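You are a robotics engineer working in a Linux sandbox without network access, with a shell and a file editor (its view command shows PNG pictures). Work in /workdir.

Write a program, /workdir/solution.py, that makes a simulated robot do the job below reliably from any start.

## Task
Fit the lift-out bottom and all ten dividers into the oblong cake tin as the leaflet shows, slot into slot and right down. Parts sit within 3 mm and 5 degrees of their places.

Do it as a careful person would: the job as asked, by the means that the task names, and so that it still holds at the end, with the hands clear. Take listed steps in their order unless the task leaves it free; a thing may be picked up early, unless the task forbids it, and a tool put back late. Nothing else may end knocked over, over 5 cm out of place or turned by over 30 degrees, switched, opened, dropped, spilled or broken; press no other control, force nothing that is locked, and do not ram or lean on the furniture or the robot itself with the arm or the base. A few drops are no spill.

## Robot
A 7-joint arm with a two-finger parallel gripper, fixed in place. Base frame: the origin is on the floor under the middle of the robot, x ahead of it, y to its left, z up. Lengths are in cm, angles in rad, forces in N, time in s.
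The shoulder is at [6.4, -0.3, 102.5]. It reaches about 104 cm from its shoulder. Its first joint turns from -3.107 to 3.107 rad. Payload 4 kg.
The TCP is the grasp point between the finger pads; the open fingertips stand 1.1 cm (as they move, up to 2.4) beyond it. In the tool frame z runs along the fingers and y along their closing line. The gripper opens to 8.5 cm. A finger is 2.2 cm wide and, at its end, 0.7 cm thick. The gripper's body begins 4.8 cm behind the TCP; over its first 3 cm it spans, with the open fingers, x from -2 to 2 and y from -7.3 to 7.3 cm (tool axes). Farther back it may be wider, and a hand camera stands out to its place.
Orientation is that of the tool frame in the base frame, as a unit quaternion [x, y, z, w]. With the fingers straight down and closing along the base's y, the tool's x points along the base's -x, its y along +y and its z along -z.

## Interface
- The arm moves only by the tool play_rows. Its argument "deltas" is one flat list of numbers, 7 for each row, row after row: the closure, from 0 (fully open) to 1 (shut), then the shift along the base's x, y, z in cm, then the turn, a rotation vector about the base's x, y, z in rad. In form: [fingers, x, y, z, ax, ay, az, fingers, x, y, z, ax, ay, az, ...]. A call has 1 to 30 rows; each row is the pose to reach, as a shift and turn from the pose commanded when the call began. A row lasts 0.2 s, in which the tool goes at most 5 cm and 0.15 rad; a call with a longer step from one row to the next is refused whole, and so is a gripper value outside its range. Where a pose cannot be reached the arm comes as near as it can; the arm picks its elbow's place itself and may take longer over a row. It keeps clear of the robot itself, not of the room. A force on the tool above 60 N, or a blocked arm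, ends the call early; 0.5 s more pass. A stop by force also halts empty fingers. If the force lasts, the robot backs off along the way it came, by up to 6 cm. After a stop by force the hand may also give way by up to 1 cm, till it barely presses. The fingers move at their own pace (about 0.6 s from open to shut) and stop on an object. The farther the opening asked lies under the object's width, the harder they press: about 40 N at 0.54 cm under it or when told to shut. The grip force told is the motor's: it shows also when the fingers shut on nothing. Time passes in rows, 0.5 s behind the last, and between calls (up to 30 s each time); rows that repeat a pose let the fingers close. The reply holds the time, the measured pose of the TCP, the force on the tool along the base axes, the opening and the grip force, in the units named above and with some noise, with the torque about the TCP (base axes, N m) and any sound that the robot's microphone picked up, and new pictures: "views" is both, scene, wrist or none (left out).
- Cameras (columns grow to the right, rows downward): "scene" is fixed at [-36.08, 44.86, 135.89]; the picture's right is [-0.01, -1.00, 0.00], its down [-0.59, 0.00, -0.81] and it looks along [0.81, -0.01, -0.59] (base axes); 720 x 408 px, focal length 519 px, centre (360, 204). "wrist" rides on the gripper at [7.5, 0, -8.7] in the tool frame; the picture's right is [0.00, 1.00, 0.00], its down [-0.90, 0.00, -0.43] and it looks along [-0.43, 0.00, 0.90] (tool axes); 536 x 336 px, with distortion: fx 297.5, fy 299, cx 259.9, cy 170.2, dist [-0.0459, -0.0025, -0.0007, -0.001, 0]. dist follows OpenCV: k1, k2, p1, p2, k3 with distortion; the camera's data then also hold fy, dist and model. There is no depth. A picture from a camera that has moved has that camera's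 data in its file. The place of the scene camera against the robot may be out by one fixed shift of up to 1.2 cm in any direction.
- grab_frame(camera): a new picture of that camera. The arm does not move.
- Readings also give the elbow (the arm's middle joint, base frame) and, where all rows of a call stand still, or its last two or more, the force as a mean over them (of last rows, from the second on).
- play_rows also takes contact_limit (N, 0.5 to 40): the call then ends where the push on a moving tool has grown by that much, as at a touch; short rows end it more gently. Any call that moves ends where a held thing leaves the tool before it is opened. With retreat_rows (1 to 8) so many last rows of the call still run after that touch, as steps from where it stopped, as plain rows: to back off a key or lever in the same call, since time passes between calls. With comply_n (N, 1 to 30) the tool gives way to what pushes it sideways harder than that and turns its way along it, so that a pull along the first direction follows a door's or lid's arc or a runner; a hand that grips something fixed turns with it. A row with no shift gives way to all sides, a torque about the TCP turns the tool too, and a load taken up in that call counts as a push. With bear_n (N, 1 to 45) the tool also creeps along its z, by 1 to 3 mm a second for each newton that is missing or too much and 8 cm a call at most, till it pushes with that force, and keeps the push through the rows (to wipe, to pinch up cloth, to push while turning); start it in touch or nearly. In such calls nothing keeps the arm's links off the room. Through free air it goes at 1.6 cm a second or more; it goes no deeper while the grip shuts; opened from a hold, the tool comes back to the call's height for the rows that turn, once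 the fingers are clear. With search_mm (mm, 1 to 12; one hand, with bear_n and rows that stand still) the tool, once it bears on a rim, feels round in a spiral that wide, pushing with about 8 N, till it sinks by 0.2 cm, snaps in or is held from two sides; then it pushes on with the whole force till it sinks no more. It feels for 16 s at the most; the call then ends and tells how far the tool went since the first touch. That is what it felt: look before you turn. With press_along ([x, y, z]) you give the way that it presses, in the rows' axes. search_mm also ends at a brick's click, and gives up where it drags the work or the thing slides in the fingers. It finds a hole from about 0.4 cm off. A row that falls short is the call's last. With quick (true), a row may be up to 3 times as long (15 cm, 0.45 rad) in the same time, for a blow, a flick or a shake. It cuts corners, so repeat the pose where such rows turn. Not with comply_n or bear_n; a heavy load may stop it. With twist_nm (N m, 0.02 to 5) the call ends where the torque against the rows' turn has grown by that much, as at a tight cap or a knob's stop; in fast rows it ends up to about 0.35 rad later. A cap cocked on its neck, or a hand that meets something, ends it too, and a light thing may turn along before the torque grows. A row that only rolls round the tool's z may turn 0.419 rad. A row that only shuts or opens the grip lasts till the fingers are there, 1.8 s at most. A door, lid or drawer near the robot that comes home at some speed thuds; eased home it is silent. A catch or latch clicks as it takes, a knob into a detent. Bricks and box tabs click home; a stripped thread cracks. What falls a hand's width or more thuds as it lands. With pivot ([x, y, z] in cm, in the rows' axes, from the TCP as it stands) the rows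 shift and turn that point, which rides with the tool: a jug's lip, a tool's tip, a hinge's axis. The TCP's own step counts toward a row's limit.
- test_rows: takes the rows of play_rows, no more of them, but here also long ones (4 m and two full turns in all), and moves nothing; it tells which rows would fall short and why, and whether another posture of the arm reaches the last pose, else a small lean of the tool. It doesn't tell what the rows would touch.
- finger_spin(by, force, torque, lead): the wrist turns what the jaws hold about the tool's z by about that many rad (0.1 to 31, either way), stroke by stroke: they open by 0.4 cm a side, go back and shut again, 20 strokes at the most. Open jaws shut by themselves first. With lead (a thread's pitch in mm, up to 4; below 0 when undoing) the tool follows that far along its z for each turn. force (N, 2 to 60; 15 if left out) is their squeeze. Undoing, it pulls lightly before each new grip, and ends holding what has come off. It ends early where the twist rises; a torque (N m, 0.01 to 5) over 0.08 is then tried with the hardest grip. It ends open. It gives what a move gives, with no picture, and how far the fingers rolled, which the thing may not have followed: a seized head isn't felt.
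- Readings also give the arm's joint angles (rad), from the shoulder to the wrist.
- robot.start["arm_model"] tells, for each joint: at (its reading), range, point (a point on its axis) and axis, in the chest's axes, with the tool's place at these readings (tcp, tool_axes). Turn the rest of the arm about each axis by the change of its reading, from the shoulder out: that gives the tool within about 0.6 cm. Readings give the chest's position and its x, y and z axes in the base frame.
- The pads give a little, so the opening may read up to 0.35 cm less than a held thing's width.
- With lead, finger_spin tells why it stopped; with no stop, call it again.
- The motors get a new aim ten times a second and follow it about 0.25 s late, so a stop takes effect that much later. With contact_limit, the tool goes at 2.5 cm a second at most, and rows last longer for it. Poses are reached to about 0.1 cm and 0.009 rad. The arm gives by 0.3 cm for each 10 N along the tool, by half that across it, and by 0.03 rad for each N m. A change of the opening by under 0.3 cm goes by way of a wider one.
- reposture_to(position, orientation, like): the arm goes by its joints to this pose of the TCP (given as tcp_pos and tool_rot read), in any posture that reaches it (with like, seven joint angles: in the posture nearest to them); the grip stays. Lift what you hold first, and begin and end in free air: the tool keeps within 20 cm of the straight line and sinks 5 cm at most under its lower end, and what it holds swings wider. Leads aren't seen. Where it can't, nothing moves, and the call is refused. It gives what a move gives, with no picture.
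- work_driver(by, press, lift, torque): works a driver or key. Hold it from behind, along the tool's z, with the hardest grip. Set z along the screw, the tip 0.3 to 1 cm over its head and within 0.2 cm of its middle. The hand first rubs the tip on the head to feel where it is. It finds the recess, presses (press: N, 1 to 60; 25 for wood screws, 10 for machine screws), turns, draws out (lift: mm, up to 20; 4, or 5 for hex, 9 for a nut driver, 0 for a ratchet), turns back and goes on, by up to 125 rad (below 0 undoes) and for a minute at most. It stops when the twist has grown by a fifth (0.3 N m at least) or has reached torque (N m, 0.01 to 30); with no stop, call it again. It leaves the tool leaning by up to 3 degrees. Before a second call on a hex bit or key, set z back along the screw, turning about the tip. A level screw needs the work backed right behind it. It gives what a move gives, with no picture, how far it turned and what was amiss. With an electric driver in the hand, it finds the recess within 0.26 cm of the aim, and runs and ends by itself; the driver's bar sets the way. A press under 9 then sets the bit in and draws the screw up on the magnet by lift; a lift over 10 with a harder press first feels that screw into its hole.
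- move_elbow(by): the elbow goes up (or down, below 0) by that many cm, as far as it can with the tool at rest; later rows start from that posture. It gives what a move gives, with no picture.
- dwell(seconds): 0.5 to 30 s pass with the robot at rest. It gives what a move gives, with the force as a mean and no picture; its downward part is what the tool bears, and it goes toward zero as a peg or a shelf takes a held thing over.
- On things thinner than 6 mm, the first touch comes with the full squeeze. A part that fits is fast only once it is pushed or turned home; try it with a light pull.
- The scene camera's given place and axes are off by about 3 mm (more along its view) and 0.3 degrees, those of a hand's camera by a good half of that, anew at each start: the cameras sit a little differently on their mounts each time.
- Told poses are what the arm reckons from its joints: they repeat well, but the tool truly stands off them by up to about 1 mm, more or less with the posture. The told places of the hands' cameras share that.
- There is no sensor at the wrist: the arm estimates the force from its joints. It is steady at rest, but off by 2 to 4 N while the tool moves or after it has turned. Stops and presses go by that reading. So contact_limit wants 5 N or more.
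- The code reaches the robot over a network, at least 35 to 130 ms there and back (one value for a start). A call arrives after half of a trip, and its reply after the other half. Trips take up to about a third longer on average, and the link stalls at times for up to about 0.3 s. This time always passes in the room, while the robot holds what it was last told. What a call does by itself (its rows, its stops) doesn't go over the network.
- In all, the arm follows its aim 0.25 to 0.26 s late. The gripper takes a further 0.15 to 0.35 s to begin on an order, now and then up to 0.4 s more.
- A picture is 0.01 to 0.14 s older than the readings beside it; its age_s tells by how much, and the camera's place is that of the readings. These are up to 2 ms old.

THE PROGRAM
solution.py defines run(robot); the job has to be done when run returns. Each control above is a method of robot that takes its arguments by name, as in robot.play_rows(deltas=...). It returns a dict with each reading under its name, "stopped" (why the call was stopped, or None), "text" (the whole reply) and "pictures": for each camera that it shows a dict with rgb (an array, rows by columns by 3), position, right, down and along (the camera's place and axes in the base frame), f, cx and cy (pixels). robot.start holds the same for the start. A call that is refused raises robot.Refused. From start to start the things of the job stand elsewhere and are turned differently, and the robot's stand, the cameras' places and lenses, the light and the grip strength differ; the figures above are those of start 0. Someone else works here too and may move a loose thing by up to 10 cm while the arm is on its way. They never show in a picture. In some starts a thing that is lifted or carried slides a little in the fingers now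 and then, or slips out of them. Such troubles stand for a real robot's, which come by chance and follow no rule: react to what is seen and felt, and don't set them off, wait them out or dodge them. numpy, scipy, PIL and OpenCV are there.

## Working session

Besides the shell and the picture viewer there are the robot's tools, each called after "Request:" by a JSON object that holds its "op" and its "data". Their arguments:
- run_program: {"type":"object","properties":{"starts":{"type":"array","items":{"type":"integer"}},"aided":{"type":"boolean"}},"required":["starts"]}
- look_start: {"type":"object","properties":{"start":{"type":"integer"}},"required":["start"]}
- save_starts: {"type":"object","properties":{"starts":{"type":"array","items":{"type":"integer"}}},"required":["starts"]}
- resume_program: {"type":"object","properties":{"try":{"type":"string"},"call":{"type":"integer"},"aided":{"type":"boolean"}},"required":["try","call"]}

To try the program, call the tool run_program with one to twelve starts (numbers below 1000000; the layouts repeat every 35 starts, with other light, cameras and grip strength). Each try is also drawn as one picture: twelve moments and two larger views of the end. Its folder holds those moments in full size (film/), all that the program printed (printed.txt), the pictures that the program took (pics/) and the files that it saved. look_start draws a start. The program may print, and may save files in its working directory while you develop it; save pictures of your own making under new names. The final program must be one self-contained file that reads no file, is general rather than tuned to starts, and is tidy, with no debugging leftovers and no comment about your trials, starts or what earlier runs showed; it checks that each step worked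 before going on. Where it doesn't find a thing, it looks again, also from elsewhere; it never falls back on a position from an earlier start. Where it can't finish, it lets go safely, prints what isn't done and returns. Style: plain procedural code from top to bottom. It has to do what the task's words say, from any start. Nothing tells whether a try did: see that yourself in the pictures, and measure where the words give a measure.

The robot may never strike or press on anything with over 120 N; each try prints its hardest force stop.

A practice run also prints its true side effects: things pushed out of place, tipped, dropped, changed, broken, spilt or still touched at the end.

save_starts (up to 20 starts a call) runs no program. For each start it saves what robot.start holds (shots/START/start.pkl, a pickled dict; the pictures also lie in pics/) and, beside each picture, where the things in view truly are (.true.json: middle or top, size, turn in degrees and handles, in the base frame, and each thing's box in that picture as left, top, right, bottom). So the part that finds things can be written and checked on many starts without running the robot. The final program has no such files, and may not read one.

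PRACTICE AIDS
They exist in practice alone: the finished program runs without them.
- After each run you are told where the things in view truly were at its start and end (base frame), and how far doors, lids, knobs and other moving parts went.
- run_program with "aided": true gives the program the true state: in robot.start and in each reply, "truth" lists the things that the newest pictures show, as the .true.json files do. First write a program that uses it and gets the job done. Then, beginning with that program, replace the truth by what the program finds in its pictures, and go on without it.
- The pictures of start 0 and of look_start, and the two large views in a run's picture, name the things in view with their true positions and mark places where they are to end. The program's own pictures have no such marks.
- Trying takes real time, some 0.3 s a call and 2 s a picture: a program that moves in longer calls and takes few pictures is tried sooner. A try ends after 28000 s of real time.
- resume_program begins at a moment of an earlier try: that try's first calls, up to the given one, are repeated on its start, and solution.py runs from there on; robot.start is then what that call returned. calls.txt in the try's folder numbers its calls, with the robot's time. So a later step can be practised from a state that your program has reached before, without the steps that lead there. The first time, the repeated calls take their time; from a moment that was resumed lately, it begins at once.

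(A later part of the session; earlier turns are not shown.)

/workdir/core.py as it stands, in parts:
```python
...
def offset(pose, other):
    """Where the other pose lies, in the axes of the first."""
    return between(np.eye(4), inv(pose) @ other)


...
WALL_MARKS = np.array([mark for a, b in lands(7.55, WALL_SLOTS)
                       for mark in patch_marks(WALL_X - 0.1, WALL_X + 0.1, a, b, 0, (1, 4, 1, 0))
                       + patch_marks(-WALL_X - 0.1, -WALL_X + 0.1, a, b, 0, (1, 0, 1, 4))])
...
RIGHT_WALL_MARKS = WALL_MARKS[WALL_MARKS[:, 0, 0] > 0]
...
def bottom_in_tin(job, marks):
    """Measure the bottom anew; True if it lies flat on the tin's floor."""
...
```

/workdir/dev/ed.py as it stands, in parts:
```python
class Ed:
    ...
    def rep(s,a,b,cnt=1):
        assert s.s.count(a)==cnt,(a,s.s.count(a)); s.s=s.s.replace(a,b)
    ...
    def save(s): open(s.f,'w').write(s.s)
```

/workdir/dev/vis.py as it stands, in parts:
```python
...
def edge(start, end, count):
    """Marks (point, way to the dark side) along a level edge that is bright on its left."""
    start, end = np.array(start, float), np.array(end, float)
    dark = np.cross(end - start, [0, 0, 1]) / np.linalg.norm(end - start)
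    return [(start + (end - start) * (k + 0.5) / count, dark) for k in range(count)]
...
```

```bash
cd /workdir && sed -n 420,920p core.py
```

```text
    for angle in np.arange(0, 0.6, 0.002):
        tool = min((advance(pivot, np.r_[0, 0, 0, axis * side]) @ hold for side in (angle, -angle)),
                   key=stretch)
        if stretch(tool) < WRIST_REACH - spare:
            return tool
    raise Unfinished("a part is out of reach")


def point_at(spot, standoff, spare):
    """The tool pointing down at a spot, with the camera on the side of the spot's x axis."""
    axis = np.cross(spot[:3, 3] - SHOULDER, [0, 0, 1])
    return lean_into_reach(spot, shift(z=standoff) @ turn(x=np.pi), axis / norm(axis), spare)


def look_at(job, spot, standoff):
    travel(job, point_at(spot, standoff, 1.5), OPEN, rests=3, views="wrist")
    return hand_view(job.reading["pictures"]["wrist"], job.tool)


def press_on(job, spot, above, below):
    """Press the shut fingertips down at a spot; returns how far above it they met something."""
    start = point_at(raised(spot, above), FINGERTIP, 0.4)
    travel(job, start, SHUT, rests=3)
    height = feel(job, raised(start, -above - below), SHUT, stride=0.35) - below
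    lowest_corner = 1.1 * abs(start[2, 0]) + 0.35 * abs(start[2, 1])
    travel(job, raised(start, 2), SHUT, stride=2.0)
    return height - lowest_corner


def pinch(along, depth, tilt):
    """The tool's pose on a sheet, with the fingertips' middle at a depth under its top edge."""
    return shift(along, 0, -depth) @ turn(x=np.pi) @ turn(y=tilt) @ shift(z=-FINGERTIP)


def on_sheet(sheet, hold, pivot_depth=3.3):
    """The tool's pose that holds a sheet there, rolled with it a little if the reach is short."""
    return lean_into_reach(sheet @ shift(z=-pivot_depth), shift(z=pivot_depth) @ hold, sheet[:3, 0])


def grip(job, goal, hold, width):
    """Shut the fingers on something about so wide and note the hold, or withdraw without it."""
    ajar = spread(job.reading["opening"])
    move(job, goal, SHUT, rests=5)
    if 0.4 * width < job.reading["opening"] < width + 0.2:
        job.hold = hold
        return True
    move(job, goal, ajar, rests=4)
    travel(job, raised(goal, 6), ajar, stride=1.0)
    return False


def take(job, sheet, hold):
    """Pinch a standing sheet, with the hold as it comes out; False if nothing was caught."""
    goal = on_sheet(sheet, hold)
    above = on_sheet(raised(sheet, 6), hold)
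    travel(job, above, NARROW)
    if feel(job, goal, NARROW, stride=0.5) > 0.3:
        travel(job, above, NARROW, stride=1.0)
        return False
    trim(job, goal, NARROW)
    error = offset(goal, job.tool)
    return grip(job, goal, hold @ shift(error[0], 0, error[2]) @ turn(y=error[4]), THICKNESS)


def let_go(job):
    """Loosen the fingers and draw them up off the sheet."""
    depth = FINGERTIP - job.hold[2, 3]
    loose = spread(job.reading["opening"] + 1.0)
    move(job, job.aim, loose, rests=4)
    job.hold = None
    travel(job, raised(job.aim, depth + 1.5), loose, stride=1.5)


def put_back(job, sheet):
    """Stand the held part where it was taken from, feeling to both sides for a rack's slot."""
    travel(job, on_sheet(raised(sheet, 9), job.hold), SHUT, stride=1.2)
    for aside in NUDGES[1:]:
        spot = sheet @ shift(y=aside)
        above = on_sheet(raised(spot, 4), job.hold)
        travel(job, above, SHUT, stride=1.2)
        trim(job, above, SHUT)
        if feel(job, on_sheet(spot, job.hold), SHUT) < 0.9:
            break
    let_go(job)


# ---------------------------------------------------------------- the tin

def find_tin(job):
    """Find the board in the scene picture, then the tin in the hand camera's."""
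    picture = job.robot.start["pictures"]["scene"]
    for swing, standoff in ((0.5, 32), (-1.0, 38), (0.5, 27), (0.0, 35)):
        board, score = match_board(picture)
        if score > 0.22:
            tin = board @ shift(*TIN_ON_BOARD)
            spot = tin @ shift(y=6) @ turn(z=QUARTER)
            approach(job, point_at(spot, standoff, 1.5))
            view = look_at(job, spot, standoff)
            tin, _ = search(view, job.mount, tin, RIM_MARKS, (6, 6, 5, 0.09), 0.4)
            view = look_at(job, tin @ shift(y=2) @ turn(z=QUARTER), 22)
            tin = locate(job, view, tin, RIM_MARKS, (1.5, 1.5, 2, 0.04), 0.25, ANY_HEIGHT)
            if tin is not None:
                return tin
        travel(job, shift(*SHOULDER) @ turn(z=swing) @ shift(*-SHOULDER) @ job.aim, OPEN)
        picture = job.robot.grab_frame(camera="scene")["pictures"]["scene"]
    raise Unfinished("the tin was not found")


def survey_tin(job):
    """Feel the tin's floor and view its rim from three sides: its pose and the camera's error."""
    for _ in range(3):
        tin = find_tin(job)
        error = press_on(job, tin @ shift(z=-TIN_DEPTH) @ turn(z=QUARTER), 7.0, 2.0)
        if abs(error) > 1.5:
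            continue
        tin = raised(tin, error)
        views = [look_at(job, tin @ turn(z=side * QUARTER), 19) for side in (0, 1, 2)]
        mount = np.eye(4)
        for _ in range(2):
            tin, mount, agree = refine(views, mount, tin, RIM_MARKS, 0.4, LEVEL,
                                       (0.1, 0.1, 0.2, 0.001, 0.001, 0))
        if agree > 0.6:
            job.tin, job.mount = tin, mount
            job.board = tin @ inv(shift(*TIN_ON_BOARD))
            return
    raise Unfinished("the tin could not be measured")


def bottom_in_tin(job, marks):
    """Measure the bottom anew; True if it lies flat on the tin's floor."""
    for standoff in (15, 19):
        view = look_at(job, job.tin @ shift(y=0.8) @ turn(z=QUARTER), standoff)
        seat = raised(job.tin, WALL_HEIGHT - TIN_DEPTH)
        bottom = locate(job, view, seat, marks, (0.5, 0.5, 0, 0.02), 0.1, LEVEL)
        if bottom is not None:
            free, *_ = refine([view], job.mount, bottom, marks, 0.4, ANY_POSE)
            if abs(offset(seat, free)[2]) < 0.5:
                job.bottom = bottom
                return True
    return False


# ---------------------------------------------------------------- the bottom

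def find_bottom(job, clearing):
    """The bottom's pose on the board, from far and then from close by; None if it is not seen."""
    for ahead, standoff in ((8, 30), (0, 30), (4, 36)):
        view = look_at(job, clearing @ shift(y=ahead) @ turn(z=QUARTER), standoff)
        bottom, _ = search(view, job.mount, clearing, BOTTOM_MARKS, (12, 11, 0, 0.6), 0.4)
        view = look_at(job, bottom @ turn(z=QUARTER), 14)
        bottom = locate(job, view, bottom, BOTTOM_MARKS, (1, 1, 0, 0.05), 0.12, LEVEL)
        if bottom is not None:
            return bottom
    return None


def end_wall(bottom):
    return bottom @ shift(WALL_X) @ turn(z=QUARTER)


def draw_clear(job, bottom, clearing):
    """Draw the bottom by the top of its wall away from the rack and the tin."""
    if take(job, end_wall(bottom), pinch(0, 1.4, 0)):
        feel(job, end_wall(clearing) @ job.hold, SHUT)
        let_go(job)


def lies_as_seen(job, bottom):
    """True if the pinched bottom has not been moved along its wall since it was measured."""
    view = hand_view(job.robot.grab_frame(camera="wrist")["pictures"]["wrist"], job.tool)
    return search(view, job.mount, bottom, PINCH_MARKS, (0, 0.3, 0, 0), 0.1)[1] > 0.5


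def entry_pose(job, height, back, far, near, roll, pitch):
    """The tool's pose with the bottom over the tin.

    The foot of the held wall is at height over the rim and drawn back along the tin;
    the bottom's far and near end lie aside by so much.
    """
    foot = job.tin @ shift(WALL_X + back, near, height)
    slant = turn(z=(near - far) / (2 * WALL_X)) @ turn(y=-pitch) @ turn(x=roll)
    return foot @ slant @ shift(z=WALL_HEIGHT) @ turn(z=QUARTER) @ job.hold


def lower_bottom(job):
    """Put the bottom in corner by corner, each against the tin before the next; True if it went."""
    start = entry_pose(job, 5.0, 0.6, 0.5, 0.3, 0.085, 0.07)
    travel(job, start, SHUT, stride=1.2)
    trim(job, start, SHUT)
    for stage in ((2.2, 0.6, 0.5, 0.3, 0.085, 0.07),        # a far corner dips in
                  (2.1, 0.6, -0.3, 0.3, 0.085, 0.07),       # and goes to the side wall,
                  (1.2, 0.6, -0.3, 0.3, 0.06, 0.07),        # the far end follows
                  (1.1, -0.3, -0.2, 0.3, 0.06, 0.06),       # and goes to the end wall,
                  (0.0, -0.3, -0.2, 0.3, 0.06, 0.03),       # a near corner dips in
                  (0.0, -0.3, -0.2, -0.3, 0.06, 0.03),      # and goes to the side wall,
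                  (-0.7, -0.2, -0.15, -0.2, 0.0, 0.03),     # the last corner follows.
                  (-1.3, 0.0, 0.0, 0.0, 0.0, 0.03)):
        if feel(job, entry_pose(job, *stage), SHUT, stride=0.3) > 0.7:
            travel(job, entry_pose(job, 8.0, 0.3, 0, 0, 0, 0), SHUT, stride=0.7)
            return False
    return True


def carry_bottom(job, bottom):
    """Take the bottom by its end wall and set it into the tin, or back if it does not go in."""
    wall = end_wall(bottom)
    if not take(job, wall, pinch(0, 4.2, 0.06)):
        return
    if lies_as_seen(job, bottom):
        travel(job, raised(wall, 9) @ job.hold, SHUT, stride=1.0)
        if not lower_bottom(job):
            put_back(job, wall)
            return
    let_go(job)


def fit_bottom(job):
    clearing = job.board @ shift(*CLEARING, WALL_HEIGHT)
    for _ in range(7):
        bottom = find_bottom(job, clearing)
        if bottom is None:
            raise Unfinished("the bottom was not found")
        x, y, *_, yaw = offset(clearing, bottom)
        try:
            if x + 8 * abs(yaw) > 2.5 or y + 14 * abs(yaw) > 1.0:
                draw_clear(job, bottom, clearing)
                continue
            carry_bottom(job, bottom)
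        except Slipped:
            travel(job, raised(job.aim, 5), NARROW)
        if bottom_in_tin(job, WALL_MARKS):
            return
    raise Unfinished("the bottom did not go into the tin")


# ---------------------------------------------------------------- a fallen divider

def find_fallen(job, kind):
    """The pose of a divider that lies on its rack or the board, taken at the height of the bars."""
    for spot in kind.racks[::2] + [kind.rest]:
        guess = job.board @ spot @ shift(z=-3.1)
        view = look_at(job, guess @ shift(5), 22)
        rough, score = search(view, job.mount, guess, kind.outline, (6, 7, 0.8, 0.8), 0.4)
        if score < 0.6:
            continue
        view = look_at(job, rough @ shift(5), 18)
        fits = [search(view, job.mount, rough @ turn(z=yaw), np.r_[kind.outline, kind.cuts],
                       (1.6, 0.6, 0.8, 0.05), 0.12) for yaw in (0, np.pi)]
        flat, score = max(fits, key=lambda fit: fit[1])
        if score > 0.5:
            return raised(flat, offset(flat, job.board @ kind.bed)[2])
    raise Unfinished(f"no {kind.name} was found on the board")


def lay_on_bed(job, flat, bed):
    """Take a flat divider by its edges and lay it on the bed.

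    One that lies along the bed is taken on the side clear of the tin. One that lies
    across it, on the bare board, is taken with the corners of slanted fingers.
    """
    yaw = offset(bed, flat)[5]
    slant = 0.3 * abs(np.sin(yaw))
    hold = min((turn(z=side) @ pinch(0, 1.6 - 1.1 * slant, slant) for side in (0, np.pi)),
               key=lambda hold: max(abs(twist(flat @ hold)), abs(twist(bed @ hold))))
    hold = shift(-2.7 * np.cos(yaw)) @ hold
    travel(job, on_sheet(raised(flat, 6), hold), WIDE)
    feel(job, on_sheet(raised(flat, -3), hold), WIDE)
    if grip(job, job.aim, hold, DIVIDER_HEIGHT):
        travel(job, on_sheet(raised(flat, 9), hold), SHUT, stride=1.0)
        travel(job, on_sheet(raised(bed, 7), hold), SHUT, stride=1.5)
        feel(job, on_sheet(bed, hold), SHUT)
        let_go(job)


def scoop(job, bed):
    """Slip a slanted finger under the divider on the bed, tip it up on its foot and pinch it."""
    def tool(ahead, height):
        return bed @ shift(0, ahead, height) @ turn(x=0.94) @ pinch(0, 0, 0)

    upright, clear = job.aim, tool(-1.25, 14)
    if not approach(job, clear):
        return False
    travel(job, tool(-1.25, 3), AJAR, stride=2.0)
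    stages = ((-1.25, 0.69), (0.2, 0.69), (1.05, 1.65))
    if all(feel(job, tool(*stage), AJAR, stride=0.3) < 0.4 for stage in stages):
        if grip(job, job.aim, pinch(0, 1.3, 0), THICKNESS):
            with contextlib.suppress(Slipped):
                travel(job, clear, SHUT, stride=1.0)
    if job.hold is None:
        travel(job, clear, AJAR, stride=1.0)
    approach(job, upright)
    return job.hold is not None


def take_fallen(job, kind):
    """Get a divider that has fallen flat into the fingers, by its top edge."""
    bed = job.board @ kind.bed
    for _ in range(6):
        flat = find_fallen(job, kind)
        x, y, *_, yaw = offset(bed, flat)
        if max(abs(x) / 2, abs(y), 8 * abs(yaw)) > 0.5:
            lay_on_bed(job, flat, bed)
        elif scoop(job, bed):
            return
    raise Unfinished(f"a fallen {kind.name} could not be picked up")


# ---------------------------------------------------------------- the dividers

def find_divider(job, kind, number):
    """A standing divider's pose and its place, sought from the numbered rack slot on; or Nones.

    It may stand in its slot or, if it clearly looks so, beside it on the rack's bars.
    """
    for spot in kind.racks[number:] + kind.racks[:number] + [kind.rest]:
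        home = job.board @ spot
        for aside in (2.0, -2.0):
            view = look_at(job, home @ shift(y=aside), 14)
            fits = []
            for sheet, doubt in ((home, 0), (raised(home, BAR_HEIGHT), 0.04)):
                for spans in ((0, 1.2, 0, 0.03), (3.0, 0.2, 0, 0.01)):
                    sheet, score = search(view, job.mount, sheet, kind.marks, spans, 0.1)
                fits.append((sheet, score - doubt))
            sheet, score = max(fits, key=lambda fit: fit[1])
            sheet, _, agree = refine([view], job.mount, sheet, kind.marks, 0.25, LEVEL)
            if score > 0.6 and agree > 0.6:
                return sheet, home
    return None, None


def choose_hold(kind, sheet, seat):
    """A long divider is held at its middle, a short one beside it, where the fingers fit a cell."""
    if kind is LONG:
        return pinch(0, 2.0, 0)
    for tilt in np.arange(0.1, 0.53, 0.01):
        depth = 2.0 - 1.35 * tilt
        hold = pinch(1.95 + (depth + 1.1 * np.sin(tilt)) * np.tan(tilt) / 2, depth, tilt)
        if max(stretch(raised(sheet, 2) @ hold), stretch(raised(seat, 7) @ hold)) < WRIST_REACH:
            break
    return hold


def ready_divider(job, kind, number):
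    """A standing divider's pose and its place. If none stands, a fallen one is stood up first."""
    for _ in range(4):
        sheet, home = find_divider(job, kind, number)
        if sheet is not None:
            return sheet, home
        print(f"No {kind.name} stands in the rack; a fallen one is sought.")
        number = 1
        with contextlib.suppress(Slipped):
            take_fallen(job, kind)
            put_back(job, job.board @ kind.racks[number])
    raise Unfinished(f"a {kind.name} could not be stood in its rack")


def sight_long(job, slots):
    """Look past a held long divider at the end wall; its error in the hold, the tin, the bottom."""
    travel(job, on_sheet(job.bottom @ slots @ shift(8.3, 0, CARRY), job.hold, 1.0), SHUT, rests=3,
           views="wrist")
    view = hand_view(job.reading["pictures"]["wrist"], job.tool)
    held = job.tool @ inv(job.hold)
    sheet = locate(job, view, held, MOUTH_MARKS, (0.6, 0.25, 0, 0), 0.05, UNTURNED)
    if sheet is None or norm(offset(held, sheet)[:2]) > 0.33:
        sheet = held
    tin = locate(job, view, job.tin, LEFT_RIM_MARKS, (0.35, 0, 0, 0), 0.06, UNTURNED)
    if tin is not None:
        middle = job.bottom @ shift(offset(job.bottom, tin)[0])
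        bottom = locate(job, view, middle, LEFT_WALL_MARKS, (0.3, 0.4, 0, 0), 0.06, UNTURNED)
        if bottom is not None:
            return inv(held) @ sheet, tin, bottom
    return np.eye(4), job.tin, job.bottom


def lower_divider(job, kind, seat, low):
    """Lower a held divider, the end at low (1 or -1) first; returns the height left."""
    corner = shift(low * WALL_X, 0, -2)

    def tool(height, back, pitch):
        slanted = corner @ turn(y=low * pitch) @ inv(corner)
        return on_sheet(seat @ shift(-low * back, 0, height) @ slanted, job.hold, 1.0)

    start = tool(*kind.stages[0])
    travel(job, start, SHUT)
    trim(job, start, SHUT)
    for stage in kind.stages[1:]:
        left = feel(job, tool(*stage), SHUT, stride=0.3)
        if left > 0.95:
            break
    return stage[0] + left


def level_divider(job, kind, seat):
    """Lift a held divider out and stand it on the bare board, which levels it in the fingers."""
    spot = job.board @ kind.rest
    travel(job, on_sheet(raised(seat, CARRY + 1), job.hold, 1.0), SHUT, stride=1.0)
    travel(job, raised(spot, CARRY + 1.5) @ job.hold, SHUT)
    travel(job, raised(spot, 3.5) @ job.hold, SHUT, stride=2.0)
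    move(job, raised(spot, -1.5) @ job.hold, SHUT, stride=0.3, contact_limit=12)
    job.hold = raised(job.hold, job.tool[2, 3] - (spot @ job.hold)[2, 3])
    travel(job, raised(spot, CARRY + 1.5) @ job.hold, SHUT, stride=1.5)


def insert_divider(job, kind, slots):
    """Work a held divider down into its slots; False if it does not go in.

    The height at which it is stopped tells whether it missed lengthwise or sideways.
    """
    misses = [0, 0]
    while max(misses) < len(NUDGES):
        error, tin, bottom = np.eye(4), job.tin, job.bottom
        if kind is LONG:
            error, tin, bottom = sight_long(job, slots)
        room = offset(bottom @ slots, tin)[0]
        seat = bottom @ slots @ shift(room / 2 if kind is SHORT else 0)
        seat = seat @ shift(NUDGES[misses[0]], NUDGES[misses[1]]) @ inv(error)
        left = lower_divider(job, kind, seat, np.sign(room))
        if left < 0.8:
            return True
        print(f"A {kind.name} stopped {left:.1f} cm over its seat and is lifted out again.")
        sideways = (left > 2.8) == (kind is LONG)
        misses[int(sideways)] += 1
        level_divider(job, kind, seat)
    return False


def carry_divider(job, kind, sheet, home, slots):
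    """Take a divider to its slots, or home if it does not go in; True if it was left at them."""
    if not take(job, sheet, choose_hold(kind, sheet, job.bottom @ slots)):
        return False
    try:
        travel(job, on_sheet(raised(sheet, 2), job.hold), SHUT, stride=1.0)
        travel(job, on_sheet(raised(sheet, 8), job.hold), SHUT, stride=1.5)
        if not insert_divider(job, kind, slots):
            put_back(job, home)
            return False
        let_go(job)
        return True
    except Slipped:
        move(job, raised(job.aim, 3), NARROW)
        return norm(offset(job.bottom @ slots, job.tool)[:2]) < 5


def height_in_seat(job, seat):
    """Press a divider home with the fingertips; returns how far above its seat its top edge is."""
    spot = job.bottom @ turn(z=QUARTER)
    spot[:3, 3] = (seat @ shift(1.75, 0.22))[:3, 3]
    return press_on(job, spot, 4.5, 1.0)


def fit_divider(job, kind, number):
    """Bring a divider from the rack into the numbered seat, and make sure that it is right down."""
    slots = kind.seats[number]
    sheet = None
    for _ in range(7):
        if sheet is None:
            sheet, home = ready_divider(job, kind, number)
        arrived = carry_divider(job, kind, sheet, home, slots)
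        sheet = None
        if arrived:
            height = height_in_seat(job, job.bottom @ slots)
            # A fallen divider behind the left wall hides that wall's edge.
            if not (bottom_in_tin(job, WALL_MARKS) or bottom_in_tin(job, RIGHT_WALL_MARKS)):
                raise Unfinished("the bottom is no longer seen in the tin")
            if height > SEATED:
                print(f"A {kind.name} stands {height:.1f} cm too high and is taken again.")
                sheet = raised(job.bottom @ slots, height)
            elif height > -0.45:
                return
    raise Unfinished(f"a {kind.name} did not go down into its slots")


# ---------------------------------------------------------------- the job

def give_up(job, reason, parts):
    """Say what is not done, and lower a held part until it stands on something."""
    left = ", ".join(f"{parts.count(name)} x {name}" for name in dict.fromkeys(parts))
    print(f"Not finished: {reason}. Still to be fitted: {left}.")
    if job.hold is not None:
        with contextlib.suppress(Unfinished, Slipped, job.robot.Refused):
            feel(job, raised(job.aim, -14), SHUT, stride=0.5)
            let_go(job)


def run(robot):
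    job = SimpleNamespace(robot=robot, mount=np.eye(4), hold=None)
    note_reading(job, robot.start)
    job.aim = job.tool
    parts = ["bottom"] + [kind.name for kind in (LONG, SHORT) for _ in kind.seats]
    try:
        survey_tin(job)
        fit_bottom(job)
        parts.remove("bottom")
        for kind in (LONG, SHORT):
            for number in range(len(kind.seats)):
                fit_divider(job, kind, number)
                parts.remove(kind.name)
        print("The bottom and all ten dividers are in the tin.")
    except (Unfinished, robot.Refused) as reason:
        give_up(job, reason, parts)
```

```bash
cd /workdir && cat dev/ed.py && cat dev/e6.py && cat > dev/edit22.py <<'EOF'
import sys
sys.path.insert(0, 'dev')
from ed import Ed
e = Ed()
e.rep('''def bottom_in_tin(job, marks):
    """Measure the bottom anew; True if it lies flat on the tin's floor."""
''', '''def bottom_in_tin(job, marks=WALL_MARKS, doubt=0.5):
    """Measure the bottom anew; True if it is seen at its height on the tin's floor."""
''')
e.rep('''            if abs(offset(seat, free)[2]) < 0.5:
''', '''            if abs(offset(seat, free)[2]) < doubt:
''')
e.rep('''        if bottom_in_tin(job, WALL_MARKS):
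            return
''', '''        if bottom_in_tin(job):
            return
''')
e.rep('''            # A fallen divider behind the left wall hides that wall's edge.
            if not (bottom_in_tin(job, WALL_MARKS) or bottom_in_tin(job, RIGHT_WALL_MARKS)):
''', '''            # A fallen divider behind the left wall hides its edge; one wall tells heights roughly.
            if not (bottom_in_tin(job) or bottom_in_tin(job, RIGHT_WALL_MARKS, 1.1)):
''')
e.save()
EOF
python3 dev/edit22.py && grep -n "bottom_in_tin" core.py dev/harness.py dev/e6.py; awk 'length>100' core.py
```

```text
class Ed:
    def __init__(s,f='/workdir/core.py'): s.f=f; s.s=open(f).read()
    def rep(s,a,b,cnt=1):
        assert s.s.count(a)==cnt,(a,s.s.count(a)); s.s=s.s.replace(a,b)
    def cut(s,a,b,new):
        i=s.s.index(a); j=s.s.index(b,i) if b else len(s.s); s.s=s.s[:i]+new+s.s[j:]
    def save(s): open(s.f,'w').write(s.s)

# ---- forced drops
def _loose(kind):
    th=_truth()+_truth('wrist'); out={}
    for t in th:
        if t['name']==kind.name:
            c=_bf(t['centre'])
            if not(-17<c[0]<11 and 0<c[1]<16.5) and (t['tilt']>1 or abs(t['centre'][2]-76.2)>.15): out[tuple(np.round(c,1))]=(c,round((t['yaw']+45+45)%90-45),t['tilt'])
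    return list(out.values())
def _drop(job,kind,sheet,over,rng):
    if not take(job,sheet,choose_hold(kind,sheet,sheet)): return
    side=rng.choice([-1,1]); h=rng.uniform(2,7)
    try:
        travel(job,on_sheet(raised(sheet,8),job.hold),SHUT,stride=1.5)
        spot=raised(over,h)@shift(0,side*rng.uniform(.45,.8))@turn(x=-side*(0.06),y=rng.normal(0,.03))
        travel(job,raised(on_sheet(spot,job.hold),8-h),SHUT); travel(job,on_sheet(spot,job.hold),SHUT,rests=3)
        job.hold=None; move(job,job.aim,NARROW,rests=5); move(job,raised(job.aim,5),NARROW)
    except Slipped: move(job,raised(job.aim,3),NARROW)
    _log('DROP',kind.name[:2],_bf(over[:3,3])[:2].round(1),'side',side,'h %.1f'%h,'->',_loose(kind),'call',job.robot.n)
_fd=fit_divider
def fit_divider(job,kind,number):
    rng=_J.setdefault('rng',np.random.default_rng(int(abs(job.tin[0,3]*1e4))))
    n=len(kind.seats)
    if number==0: _J['which']=rng.integers(n-1)
    if number==_J['which'] and (number>0 or kind is LONG):
        s=ready_divider(job,kind,number)[0]; _drop(job,kind,s,s,rng)
    if number==n-1:
        for trial in range(TRIALS[kind is SHORT]):
            s=ready_divider(job,kind,number if trial==0 else 1)[0]; _log(' READY call',job.robot.n)
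            over=job.board@kind.racks[rng.integers(0,2) if kind is LONG else rng.integers(1,6)]
            if trial==1 and rng.random()<.6: over=raised(job.board@kind.rest,-1.3)
            _drop(job,kind,s,over,rng)
    return _fd(job,kind,number)
TRIALS=(1,2)
_se2=search
def search(view,mount,pose,marks,spans,step):
    r=_se2(view,mount,pose,marks,spans,step)
    if spans[2]==0.8:
        _J.setdefault('sc',[]).append(round(float(r[1]),2))
        if step==0.4 or len(_J['sc'])%2: _pickle.dump((view.picture,view.tool,mount,pose,_J['o']),open('flat_%d.pkl'%_J['robot'].n,'wb'))
    return r
_wrap('find_fallen',lambda r,job,kind:_log('   FALLEN',_bf(r[:3,3])[:2],'%.0f'%np.degrees(offset(job.board@kind.bed,r)[5]),_J.pop('sc'),'true',_loose(kind),'call',job.robot.n))
_wrap('grip',lambda r,job,goal,hold,width:(width>1 or not r) and _log('   GRIP',width,r,'op',job.reading['opening'],'z %.2f'%(goal[2,3]-74.2)))
_wrap('take_fallen',None,lambda job,kind:_log(' LIES',_loose(kind),'call',job.robot.n))
_wrap('scoop',lambda r,job,*a:_log('   SCOOP',r))
_wrap('give_up',lambda r,job,*a:_log('   GIVEUP',_J.get('sc'),'call',job.robot.n))
core.py:548:def bottom_in_tin(job, marks=WALL_MARKS, doubt=0.5):
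core.py:650:        if bottom_in_tin(job):
core.py:882:            if not (bottom_in_tin(job) or bottom_in_tin(job, RIGHT_WALL_MARKS, 1.1)):
```

```bash
cd /workdir && cat core.py dev/harness.py dev/e6.py > solution.py && python3 -c "import ast;ast.parse(open('solution.py').read())"
```

```text
(no output)
```

Request:
{"op": "run_program", "data": {"starts": [21,24], "aided": true}}

```text
start 21: the program ran to its end; ended at 945 s after 457 calls; force stops 0; side effects: none; picture: runs/048_start21/film.png
truly, at the start (base frame, cm): lift-out bottom middle [28.6, 30.1, 77.1], turned -45.0 degrees; long divider middle [16.8, 56.1, 76.2], turned 45.0 degrees; long divider middle [19.7, 53.1, 76.2], turned 45.0 degrees; long divider middle [22.7, 50.1, 76.2], turned 45.0 degrees; short divider middle [44.9, 8.8, 76.2], turned -45.0 degrees; short divider middle [48.1, 12.0, 76.2], turned -45.0 degrees; short divider middle [51.3, 15.2, 76.2], turned -45.0 degrees; short divider middle [54.4, 18.4, 76.2], turned -45.0 degrees; short divider middle [57.6, 21.6, 76.2], turned -45.0 degrees; short divider middle [60.8, 24.7, 76.2], turned -45.0 degrees; short divider middle [64.0, 27.9, 76.2], turned -45.0 degrees; green t-shirt middle [3.3, 65.5, 76.0], its own corners (two of the hem, then the upper outer ends) [[1.6, 70.1, 73.6], [2.8, 64.0, 76.1], [3.3, 78.1, 73.6], [-4.7, 61.7, 73.5]], the middle of its top edge [15.8, 66.7, 73.7], 20% lying open; oblong cake tin middle [41.6, 43.0, 76.4], turned -45.0 degrees; divider board middle [37.8, 35.0, 74.3], turned -45.0 degrees; wash tray middle [12.2, 74.4, 75.5], turned -45.0 degrees
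truly, at the end (base frame, cm): lift-out bottom middle [41.6, 43.0, 77.4], turned -45.0 degrees; long divider middle [41.5, 43.0, 76.7], turned 135.0 degrees; long divider middle [44.3, 45.8, 76.7], turned 135.0 degrees; long divider middle [38.8, 40.3, 76.7], turned -45.0 degrees; short divider middle [34.1, 50.5, 76.7], turned 45.0 degrees; short divider middle [36.6, 48.0, 76.7], turned 45.0 degrees; short divider middle [39.1, 45.5, 76.7], turned 45.0 degrees; short divider middle [41.6, 43.0, 76.7], turned 45.0 degrees; short divider middle [44.0, 40.6, 76.7], turned 45.0 degrees; short divider middle [46.6, 38.1, 76.7], turned 45.0 degrees; short divider middle [48.0, 12.2, 76.2], turned -45.0 degrees; folded maroon t-shirt middle [71.2, 4.4, 76.1], turned -44.0 degrees; folded grey t-shirt middle [71.5, 5.3, 74.0], turned -46.0 degrees; divider board middle [37.8, 35.0, 74.3], turned -45.0 degrees; oblong cake tin middle [41.5, 43.0, 76.4], turned -45.0 degrees
No long divider stands in the rack; a fallen one is sought.
No long divider stands in the rack; a fallen one is sought.
A part has slipped out of the fingers.
No short divider stands in the rack; a fallen one is sought.
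No short divider stands in the rack; a fallen one is sought.
Not finished: the arm did not get where it should (None). Still to be fitted: 1 x short divider.

start 24: the program ran to its end; ended at 892 s after 423 calls; force stops 0; side effects: none; picture: runs/048_start24/film.png
truly, at the start (base frame, cm): lift-out bottom middle [33.4, 23.6, 77.1], turned 135.0 degrees; long divider middle [20.3, 52.5, 76.2], turned 45.0 degrees; long divider middle [23.3, 49.6, 76.2], turned 45.0 degrees; long divider middle [26.2, 46.6, 76.2], turned 45.0 degrees; short divider middle [48.4, 5.3, 76.2], turned -45.0 degrees; short divider middle [51.6, 8.5, 76.2], turned -45.0 degrees; short divider middle [54.8, 11.7, 76.2], turned -45.0 degrees; short divider middle [58.0, 14.8, 76.2], turned -45.0 degrees; short divider middle [61.2, 18.0, 76.2], turned -45.0 degrees; short divider middle [64.3, 21.2, 76.2], turned -45.0 degrees; short divider middle [67.5, 24.4, 76.2], turned -45.0 degrees; folded maroon t-shirt middle [74.8, 0.8, 76.1], turned -44.0 degrees
truly, at the end (base frame, cm): lift-out bottom middle [45.1, 39.5, 77.4], turned 135.0 degrees; long divider middle [45.1, 39.5, 76.7], turned 135.0 degrees; long divider middle [42.3, 36.8, 76.7], turned 135.0 degrees; long divider middle [47.8, 42.3, 76.7], turned 135.0 degrees; short divider middle [37.7, 47.0, 76.7], turned 45.0 degrees; short divider middle [40.1, 44.5, 76.7], turned 45.0 degrees; short divider middle [42.6, 42.0, 76.7], turned 45.0 degrees; short divider middle [45.0, 39.5, 76.7], turned 45.0 degrees; short divider middle [47.5, 37.1, 76.7], turned 45.0 degrees; short divider middle [50.0, 34.7, 76.7], turned 45.0 degrees; short divider middle [51.0, 8.1, 75.7], turned -44.0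 degrees; folded maroon t-shirt middle [74.8, 0.8, 76.1], turned -44.0 degrees; folded grey t-shirt middle [75.1, 1.8, 74.0], turned -46.0 degrees; divider board middle [41.4, 31.5, 74.3], turned -45.0 degrees; oblong cake tin middle [45.0, 39.4, 76.4], turned -45.0 degrees
No long divider stands in the rack; a fallen one is sought.
No long divider stands in the rack; a fallen one is sought.
No long divider stands in the rack; a fallen one is sought.
No short divider stands in the rack; a fallen one is sought.
Not finished: the arm did not get where it should (None). Still to be fitted: 1 x short divider.
```

```bash
cd /workdir && for s in 21 24; do echo == $s; grep -E "DROP|FALLEN|GRIP|SCOOP|GIVEUP|SLIP|locate 48|APPROACH|ELBOW" runs/048_start$s/log.txt | cut -c1-260 | tail -22; tail -8 runs/048_start$s/calls.txt | cut -c1-300; done
```

```text
== 21
  locate 48 [-2.98  8.19 80.24  0.04] score 0.92 agree 0.98
  locate 48 [-2.97  8.19 80.24  0.02] score 0.94 agree 0.98
DROP sh [23.50 -0.00] side -1 h 2.7 -> [(array([23.46, -0.45, 77.60]), 0, 0)] call 266
  locate 48 [-3.01  8.16 80.24 -0.00] score 0.93 agree 0.98
  locate 48 [-2.97  8.19 80.24 -0.00] score 0.94 agree 0.98
  locate 48 [-2.98  8.22 80.24  0.01] score 0.95 agree 0.96
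DROP sh [23.50  9.00] side 1 h 2.4 -> [(array([23.60, 11.15, 75.70]), 3, 90)] call 323
   FALLEN [23.59 11.02] -177 [0.38, 0.44, 1.0, 0.48, 1.0] true [(array([23.60, 11.15, 75.70]), 3, 90)] call 347
   GRIP 4.0 True op 3.97 z 2.06
   FALLEN [23.25  1.72] 0 [0.37, 1.0, 1.0, 0.48] true [(array([23.39,  1.75, 75.70]), 0, 90)] call 362
  APPROACH True [ 17.59 -34.06 139.39] [-0.03 -0.00 -0.04 -0.00 -0.00  0.02  0.02] None
  APPROACH True [ 14.91 -24.40 135.50] [ 0.00  0.00  0.01 -0.00 -0.00  0.01  0.00] None
   SCOOP True
DROP sh [ -3.00 -10.00] side 1 h 4.0 -> [(array([ -5.75, -10.28,  74.30]), 0, 90)] call 400
   FALLEN [ -5.76 -10.44] -90 [0.4, 0.43, 0.43, 0.43, 1.0, 0.46, 0.98] true [(array([ -5.75, -10.28,  74.30]), 0, 90)] call 426
   GRIP 4.0 True op 4.0 z 2.26
   FALLEN [23.49  1.60] 0 [0.4, 1.0, 1.0, 0.48] true [(array([23.46,  1.67, 75.70]), 1, 90)] call 440
  APPROACH True [ 17.73 -34.05 139.31] [-0.04  0.00 -0.04  0.00 -0.00  0.01  0.02] None
  APPROACH False [ 17.88 -34.45 139.40] [-0.37 -0.16 -0.07  1.06  1.02 -1.92 -0.81] None
   SCOOP True
   GIVEUP None call 455
ELBOW nearest to shelf [ 35.56 -28.82 120.50] 21 maxU 37 minU -14 minz 105
449 935.9 s play_rows
450 938.8 s play_rows
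451 941.4 s play_rows
452 942.6 s play_rows
453 944.2 s play_rows
454 945.0 s play_rows
455 945.1 s grab_frame
456 945.2 s grab_frame
== 24
   FALLEN [-27.67  -0.26] 180 [1.0, 0.39, 0.91] true [(array([-27.58,  -0.09,  75.70]), 0, 90)] call 206
   GRIP 4.0 True op 3.96 z 2.06
   FALLEN [-27.06  -3.94] 0 [0.96, 0.88, 0.36] true [(array([-27.01,  -3.91,  75.70]), 0, 90)] call 220
  APPROACH True [  1.07 -21.53 135.51] [-0.04 -0.00 -0.05 -0.00  0.02 -0.02 -0.02] None
  APPROACH True [-13.65 -24.93 136.38] [-0.00 -0.00 -0.00  0.00 -0.00 -0.00  0.00] None
   SCOOP True
  locate 48 [-3.08  8.22 80.28  0.03] score 0.92 agree 0.98
  locate 48 [-3.09  8.24 80.28  0.03] score 0.90 agree 0.98
  locate 48 [-3.09  8.25 80.28  0.05] score 0.92 agree 0.96
  locate 48 [-3.09  8.22 80.28  0.03] score 0.93 agree 0.98
  locate 48 [-3.09  8.26 80.28  0.04] score 0.91 agree 0.98
  locate 48 [-3.09  8.22 80.28  0.06] score 0.90 agree 0.96
  locate 48 [-3.11  8.25 80.28  0.00] score 0.90 agree 0.98
DROP sh [23.50 -4.60] side -1 h 6.9 -> [(array([23.33, -6.88, 75.70]), 4, 90)] call 358
   FALLEN [23.19 -6.91] 4 [1.0, 1.0, 0.48] true [(array([23.33, -6.88, 75.70]), 4, 90)] call 380
   GRIP 4.0 True op 3.96 z 2.09
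   FALLEN [23.59  1.69] 0 [0.4, 1.0, 1.0, 0.48] true [(array([23.76,  1.75, 75.70]), 0, 90)] call 393
  APPROACH True [ 15.22 -35.24 138.61] [-0.05 -0.00 -0.07 -0.00 -0.00  0.04  0.01] None
  APPROACH False [ 15.36 -35.24 138.49] [-0.39 -0.18 -0.07  1.07  1.20 -1.98 -0.99] None
   SCOOP True
   GIVEUP None call 421
ELBOW nearest to shelf [ 23.83 -26.48 127.60] 29 maxU 24 minU -17 minz 101
415 884.2 s play_rows
416 885.0 s play_rows
417 887.0 s play_rows
418 889.2 s play_rows
419 890.6 s play_rows
420 891.5 s play_rows
421 891.5 s grab_frame
422 891.7 s grab_frame
```

```bash
cd /workdir && for s in 21 24; do echo == $s; tail -14 runs/048_start$s/log.txt | cut -c1-400; ls runs/048_start$s | head -30; done; grep -n "APPROACH" -B6 -A8 dev/harness.py | head -60; grep -h "APPROACH False" runs/04[5-8]_start*/log.txt | head -20; grep -c "APPROACH True" runs/04[5-8]_start*/log.txt | tr '\n' ' '
```

```text
== 21
REFUSED reposture_to it found no way there; nothing moved
  APPROACH False [ 17.88 -34.45 139.40] [-0.37 -0.16 -0.07  1.06  1.02 -1.92 -0.81] None
   SCOOP True
    . 449 934.1 [23.51 -8.97 88.25] e [-0.02  0.05  0.01] [ 4 -5  3] F [-1  2  0] op 0.19 
    . 450 935.9 [23.55 -9.01 83.24] e [0.01 0.01 0.00] [-3 -8  3] F [0 2 0] op 0.19 
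    . 451 938.8 [23.46 -9.00 79.36] e [-0.07  0.03  0.12] [-1 -3 -6] F [-1 -1  3] op 0.19 
    . 452 941.4 [23.46 -9.01 79.35] e [-0.07  0.01  0.11] [-3 -3 -6] F [ 0 -1  0] op 1.2 
    . 453 942.6 [23.51 -9.08 82.00] e [ 0.01 -0.07 -0.11] [-4  6 -2] F [0 0 0] op 1.2 
  PUTBACK call 453
    . 454 944.2 [23.56 -7.84 88.75] e [ 0.03 -0.81 -3.39] [0 4 3] F [-2  2 -2] op 8.51 
    . 455 945.0 [23.57 -7.66 89.80] e [ 0.04 -0.64 -2.34] [ 5 -2  8] F [ 0  0 -3] op 8.51 
   GIVEUP None call 455
ELBOW nearest to shelf [ 35.56 -28.82 120.50] 21 maxU 37 minU -14 minz 105
END cpu 14 [('li', 77.4, 0), ('lo', 76.7, 0), ('sh', 76.2, 0), ('sh', 76.7, 0)]
calls.txt
film
film.png
flat_108.pkl
flat_109.pkl
flat_153.pkl
flat_154.pkl
flat_167.pkl
flat_168.pkl
flat_342.pkl
flat_343.pkl
flat_344.pkl
flat_345.pkl
flat_358.pkl
flat_359.pkl
flat_360.pkl
flat_419.pkl
flat_420.pkl
flat_421.pkl
flat_422.pkl
flat_423.pkl
flat_424.pkl
flat_436.pkl
flat_437.pkl
flat_438.pkl
flat_96.pkl
flat_97.pkl
log.txt
pics
printed.txt
== 24
    . 412 878.1 [25.43 -9.03 78.71] e [-0.07  0.03  0.01] [-2 -5  0] F [0 0 1] op 1.73 
    . 413 879.1 [25.54 -9.00 78.71] e [0.04 0.06 0.01] [3 8 1] F [1 0 1] op 1.73 
    . 414 881.0 [25.52 -9.05 78.74] e [0.02 0.01 0.04] [-2  0  0] F [0 0 2] op 0.22 
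  take [23.69 -9.06 78.18 -0.12] [ 0.04 -0.00 -0.01] call 414 ff 26.1
    . 415 883.1 [25.53 -9.09 86.65] e [-0.01 -0.03 -0.06] [3 0 1] F [ 0 -2  0] op 0.22 
    . 416 884.2 [25.53 -7.67 86.63] e [  0.22 -17.34  -0.06] [57 -8 -6] F [ 0 -2  0] op 0.22 
    . 417 885.0 [25.40 -7.53 86.71] e [  0.09 -17.20   0.02] [57 -8 -6] F [ 1 -1 -1] op 0.22 
    . 418 887.0 [25.22 -7.58 84.09] e [-0.14 -6.93 11.39] [16  1  8] F [-1  0  0] op 0.22 
    . 419 889.2 [25.24 -7.60 84.10] e [-0.13 -6.94 11.40] [18  3  6] F [-1  0  1] op 1.19 
    . 420 890.6 [25.19 -7.60 87.52] e [-0.10 -2.78  4.61] [7 1 3] F [-1  2 -1] op 1.19 
    . 421 891.5 [25.23 -7.33 87.08] e [-0.06 -2.52  4.17] [5 1 4] F [1 2 1] op 1.19 
   GIVEUP None call 421
ELBOW nearest to shelf [ 23.83 -26.48 127.60] 29 maxU 24 minU -17 minz 101
END cpu 14 [('li', 77.4, 0), ('lo', 76.7, 0), ('sh', 75.7, 90), ('sh', 76.7, 0)]
calls.txt
film
film.png
flat_100.pkl
flat_113.pkl
flat_114.pkl
flat_151.pkl
flat_152.pkl
flat_163.pkl
flat_164.pkl
flat_203.pkl
flat_204.pkl
flat_217.pkl
flat_218.pkl
flat_377.pkl
flat_378.pkl
flat_389.pkl
flat_390.pkl
flat_391.pkl
flat_99.pkl
log.txt
pics
printed.txt
solution.py
49-_refine=refine
50-def refine(*a):
51-    r=_refine(*a); _J['agree']=r[2]; return r
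52-def _pp(p): return None if p is None else np.r_[_bf(p[:3,3]),(np.degrees(np.arctan2(p[1,0],p[0,0]))+90)%90-45]
53-_wrap('locate',lambda r,job,view,guess,marks,*a:_log('  locate',len(marks),_pp(r),'score %.2f agree %.2f'%(_J['score'],_J['agree'])))
54-_wrap('find_divider',lambda r,job,kind,n:_log('  found',kind.name[:2],_pp(r[0]),'HIGH' if r[0] is not None and r[0][2,3]-r[1][2,3]>1 else '','agree %.2f'%_J['agree']))
55:_wrap('approach',lambda r,job,g:_log('  APPROACH',r,_bf(job.reading['elbow']),np.array(job.reading['joint angles'])-elbow_up(g),job.reading['stopped']))
56-_wrap('match_board',lambda r,p:_log('  board',_pp(r[0]),'%.2f'%r[1]))
57-_wrap('survey_tin',lambda r,job:_log('TIN',_pp(job.tin),'agree %.2f'%_J['agree'],'mount',between(np.eye(4),job.mount)*[1,1,1,100,100,100]))
58-_wrap('press_on',lambda r,job,*a:_log('  press %.2f'%r,'call',job.robot.n))
59-def _tk(r,job,sheet,hold):
60-    _J['tg']=job.reading['t']; _log('  take',_pp(sheet),offset(hold,job.hold)[[0,2,4]] if r else None,'call',job.robot.n,'ff',job.reading['finger_force'])
61-_wrap('take',_tk)
62-_wrap('lower_divider',lambda r,job,*a:_log('  lowered %.2f'%r,'call',job.robot.n),lambda job,kind,seat,low:_J.update(seat=seat,hold=job.hold,first=True,kind=kind))
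63-_wrap('level_divider',lambda r,job,kind,seat:_log('  LEVELLED dz %.2f'%(job.hold[2,3]-_J['hold'][2,3]),'call',job.robot.n))
  APPROACH False [ 17.46 -34.35 137.40] [-0.30 -0.16  0.02  1.03  0.93 -1.92 -0.71] None
  APPROACH False [ 15.42 -41.12 133.99] [-0.30 -0.39 -0.09  1.43  1.10 -2.12 -0.98] None
  APPROACH False [ 15.49 -41.17 134.00] [-0.31 -0.39 -0.09  1.43  1.10 -2.12 -0.97] None
  APPROACH False [ 19.72 -33.05 138.01] [-0.46 -0.08 -0.08  0.95  0.94 -1.85 -0.61] None
  APPROACH False [ 14.64 -42.17 135.11] [-0.24 -0.38 -0.08  1.40  1.19 -2.08 -1.15] None
  APPROACH False [ 17.88 -34.45 139.40] [-0.37 -0.16 -0.07  1.06  1.02 -1.92 -0.81] None
  APPROACH False [ 15.36 -35.24 138.49] [-0.39 -0.18 -0.07  1.07  1.20 -1.98 -0.99] None
runs/046_start0/log.txt:9 runs/046_start10/log.txt:10 runs/046_start19/log.txt:5 runs/046_start21/log.txt:4 runs/046_start22/log.txt:9 runs/046_start6/log.txt:9 runs/047_start2/log.txt:11 runs/047_start21/log.txt:1 runs/047_start24/log.txt:1 runs/047_start27/log.txt:10 runs/048_start21/log.txt:8 runs/048_start24/log.txt:8 
```

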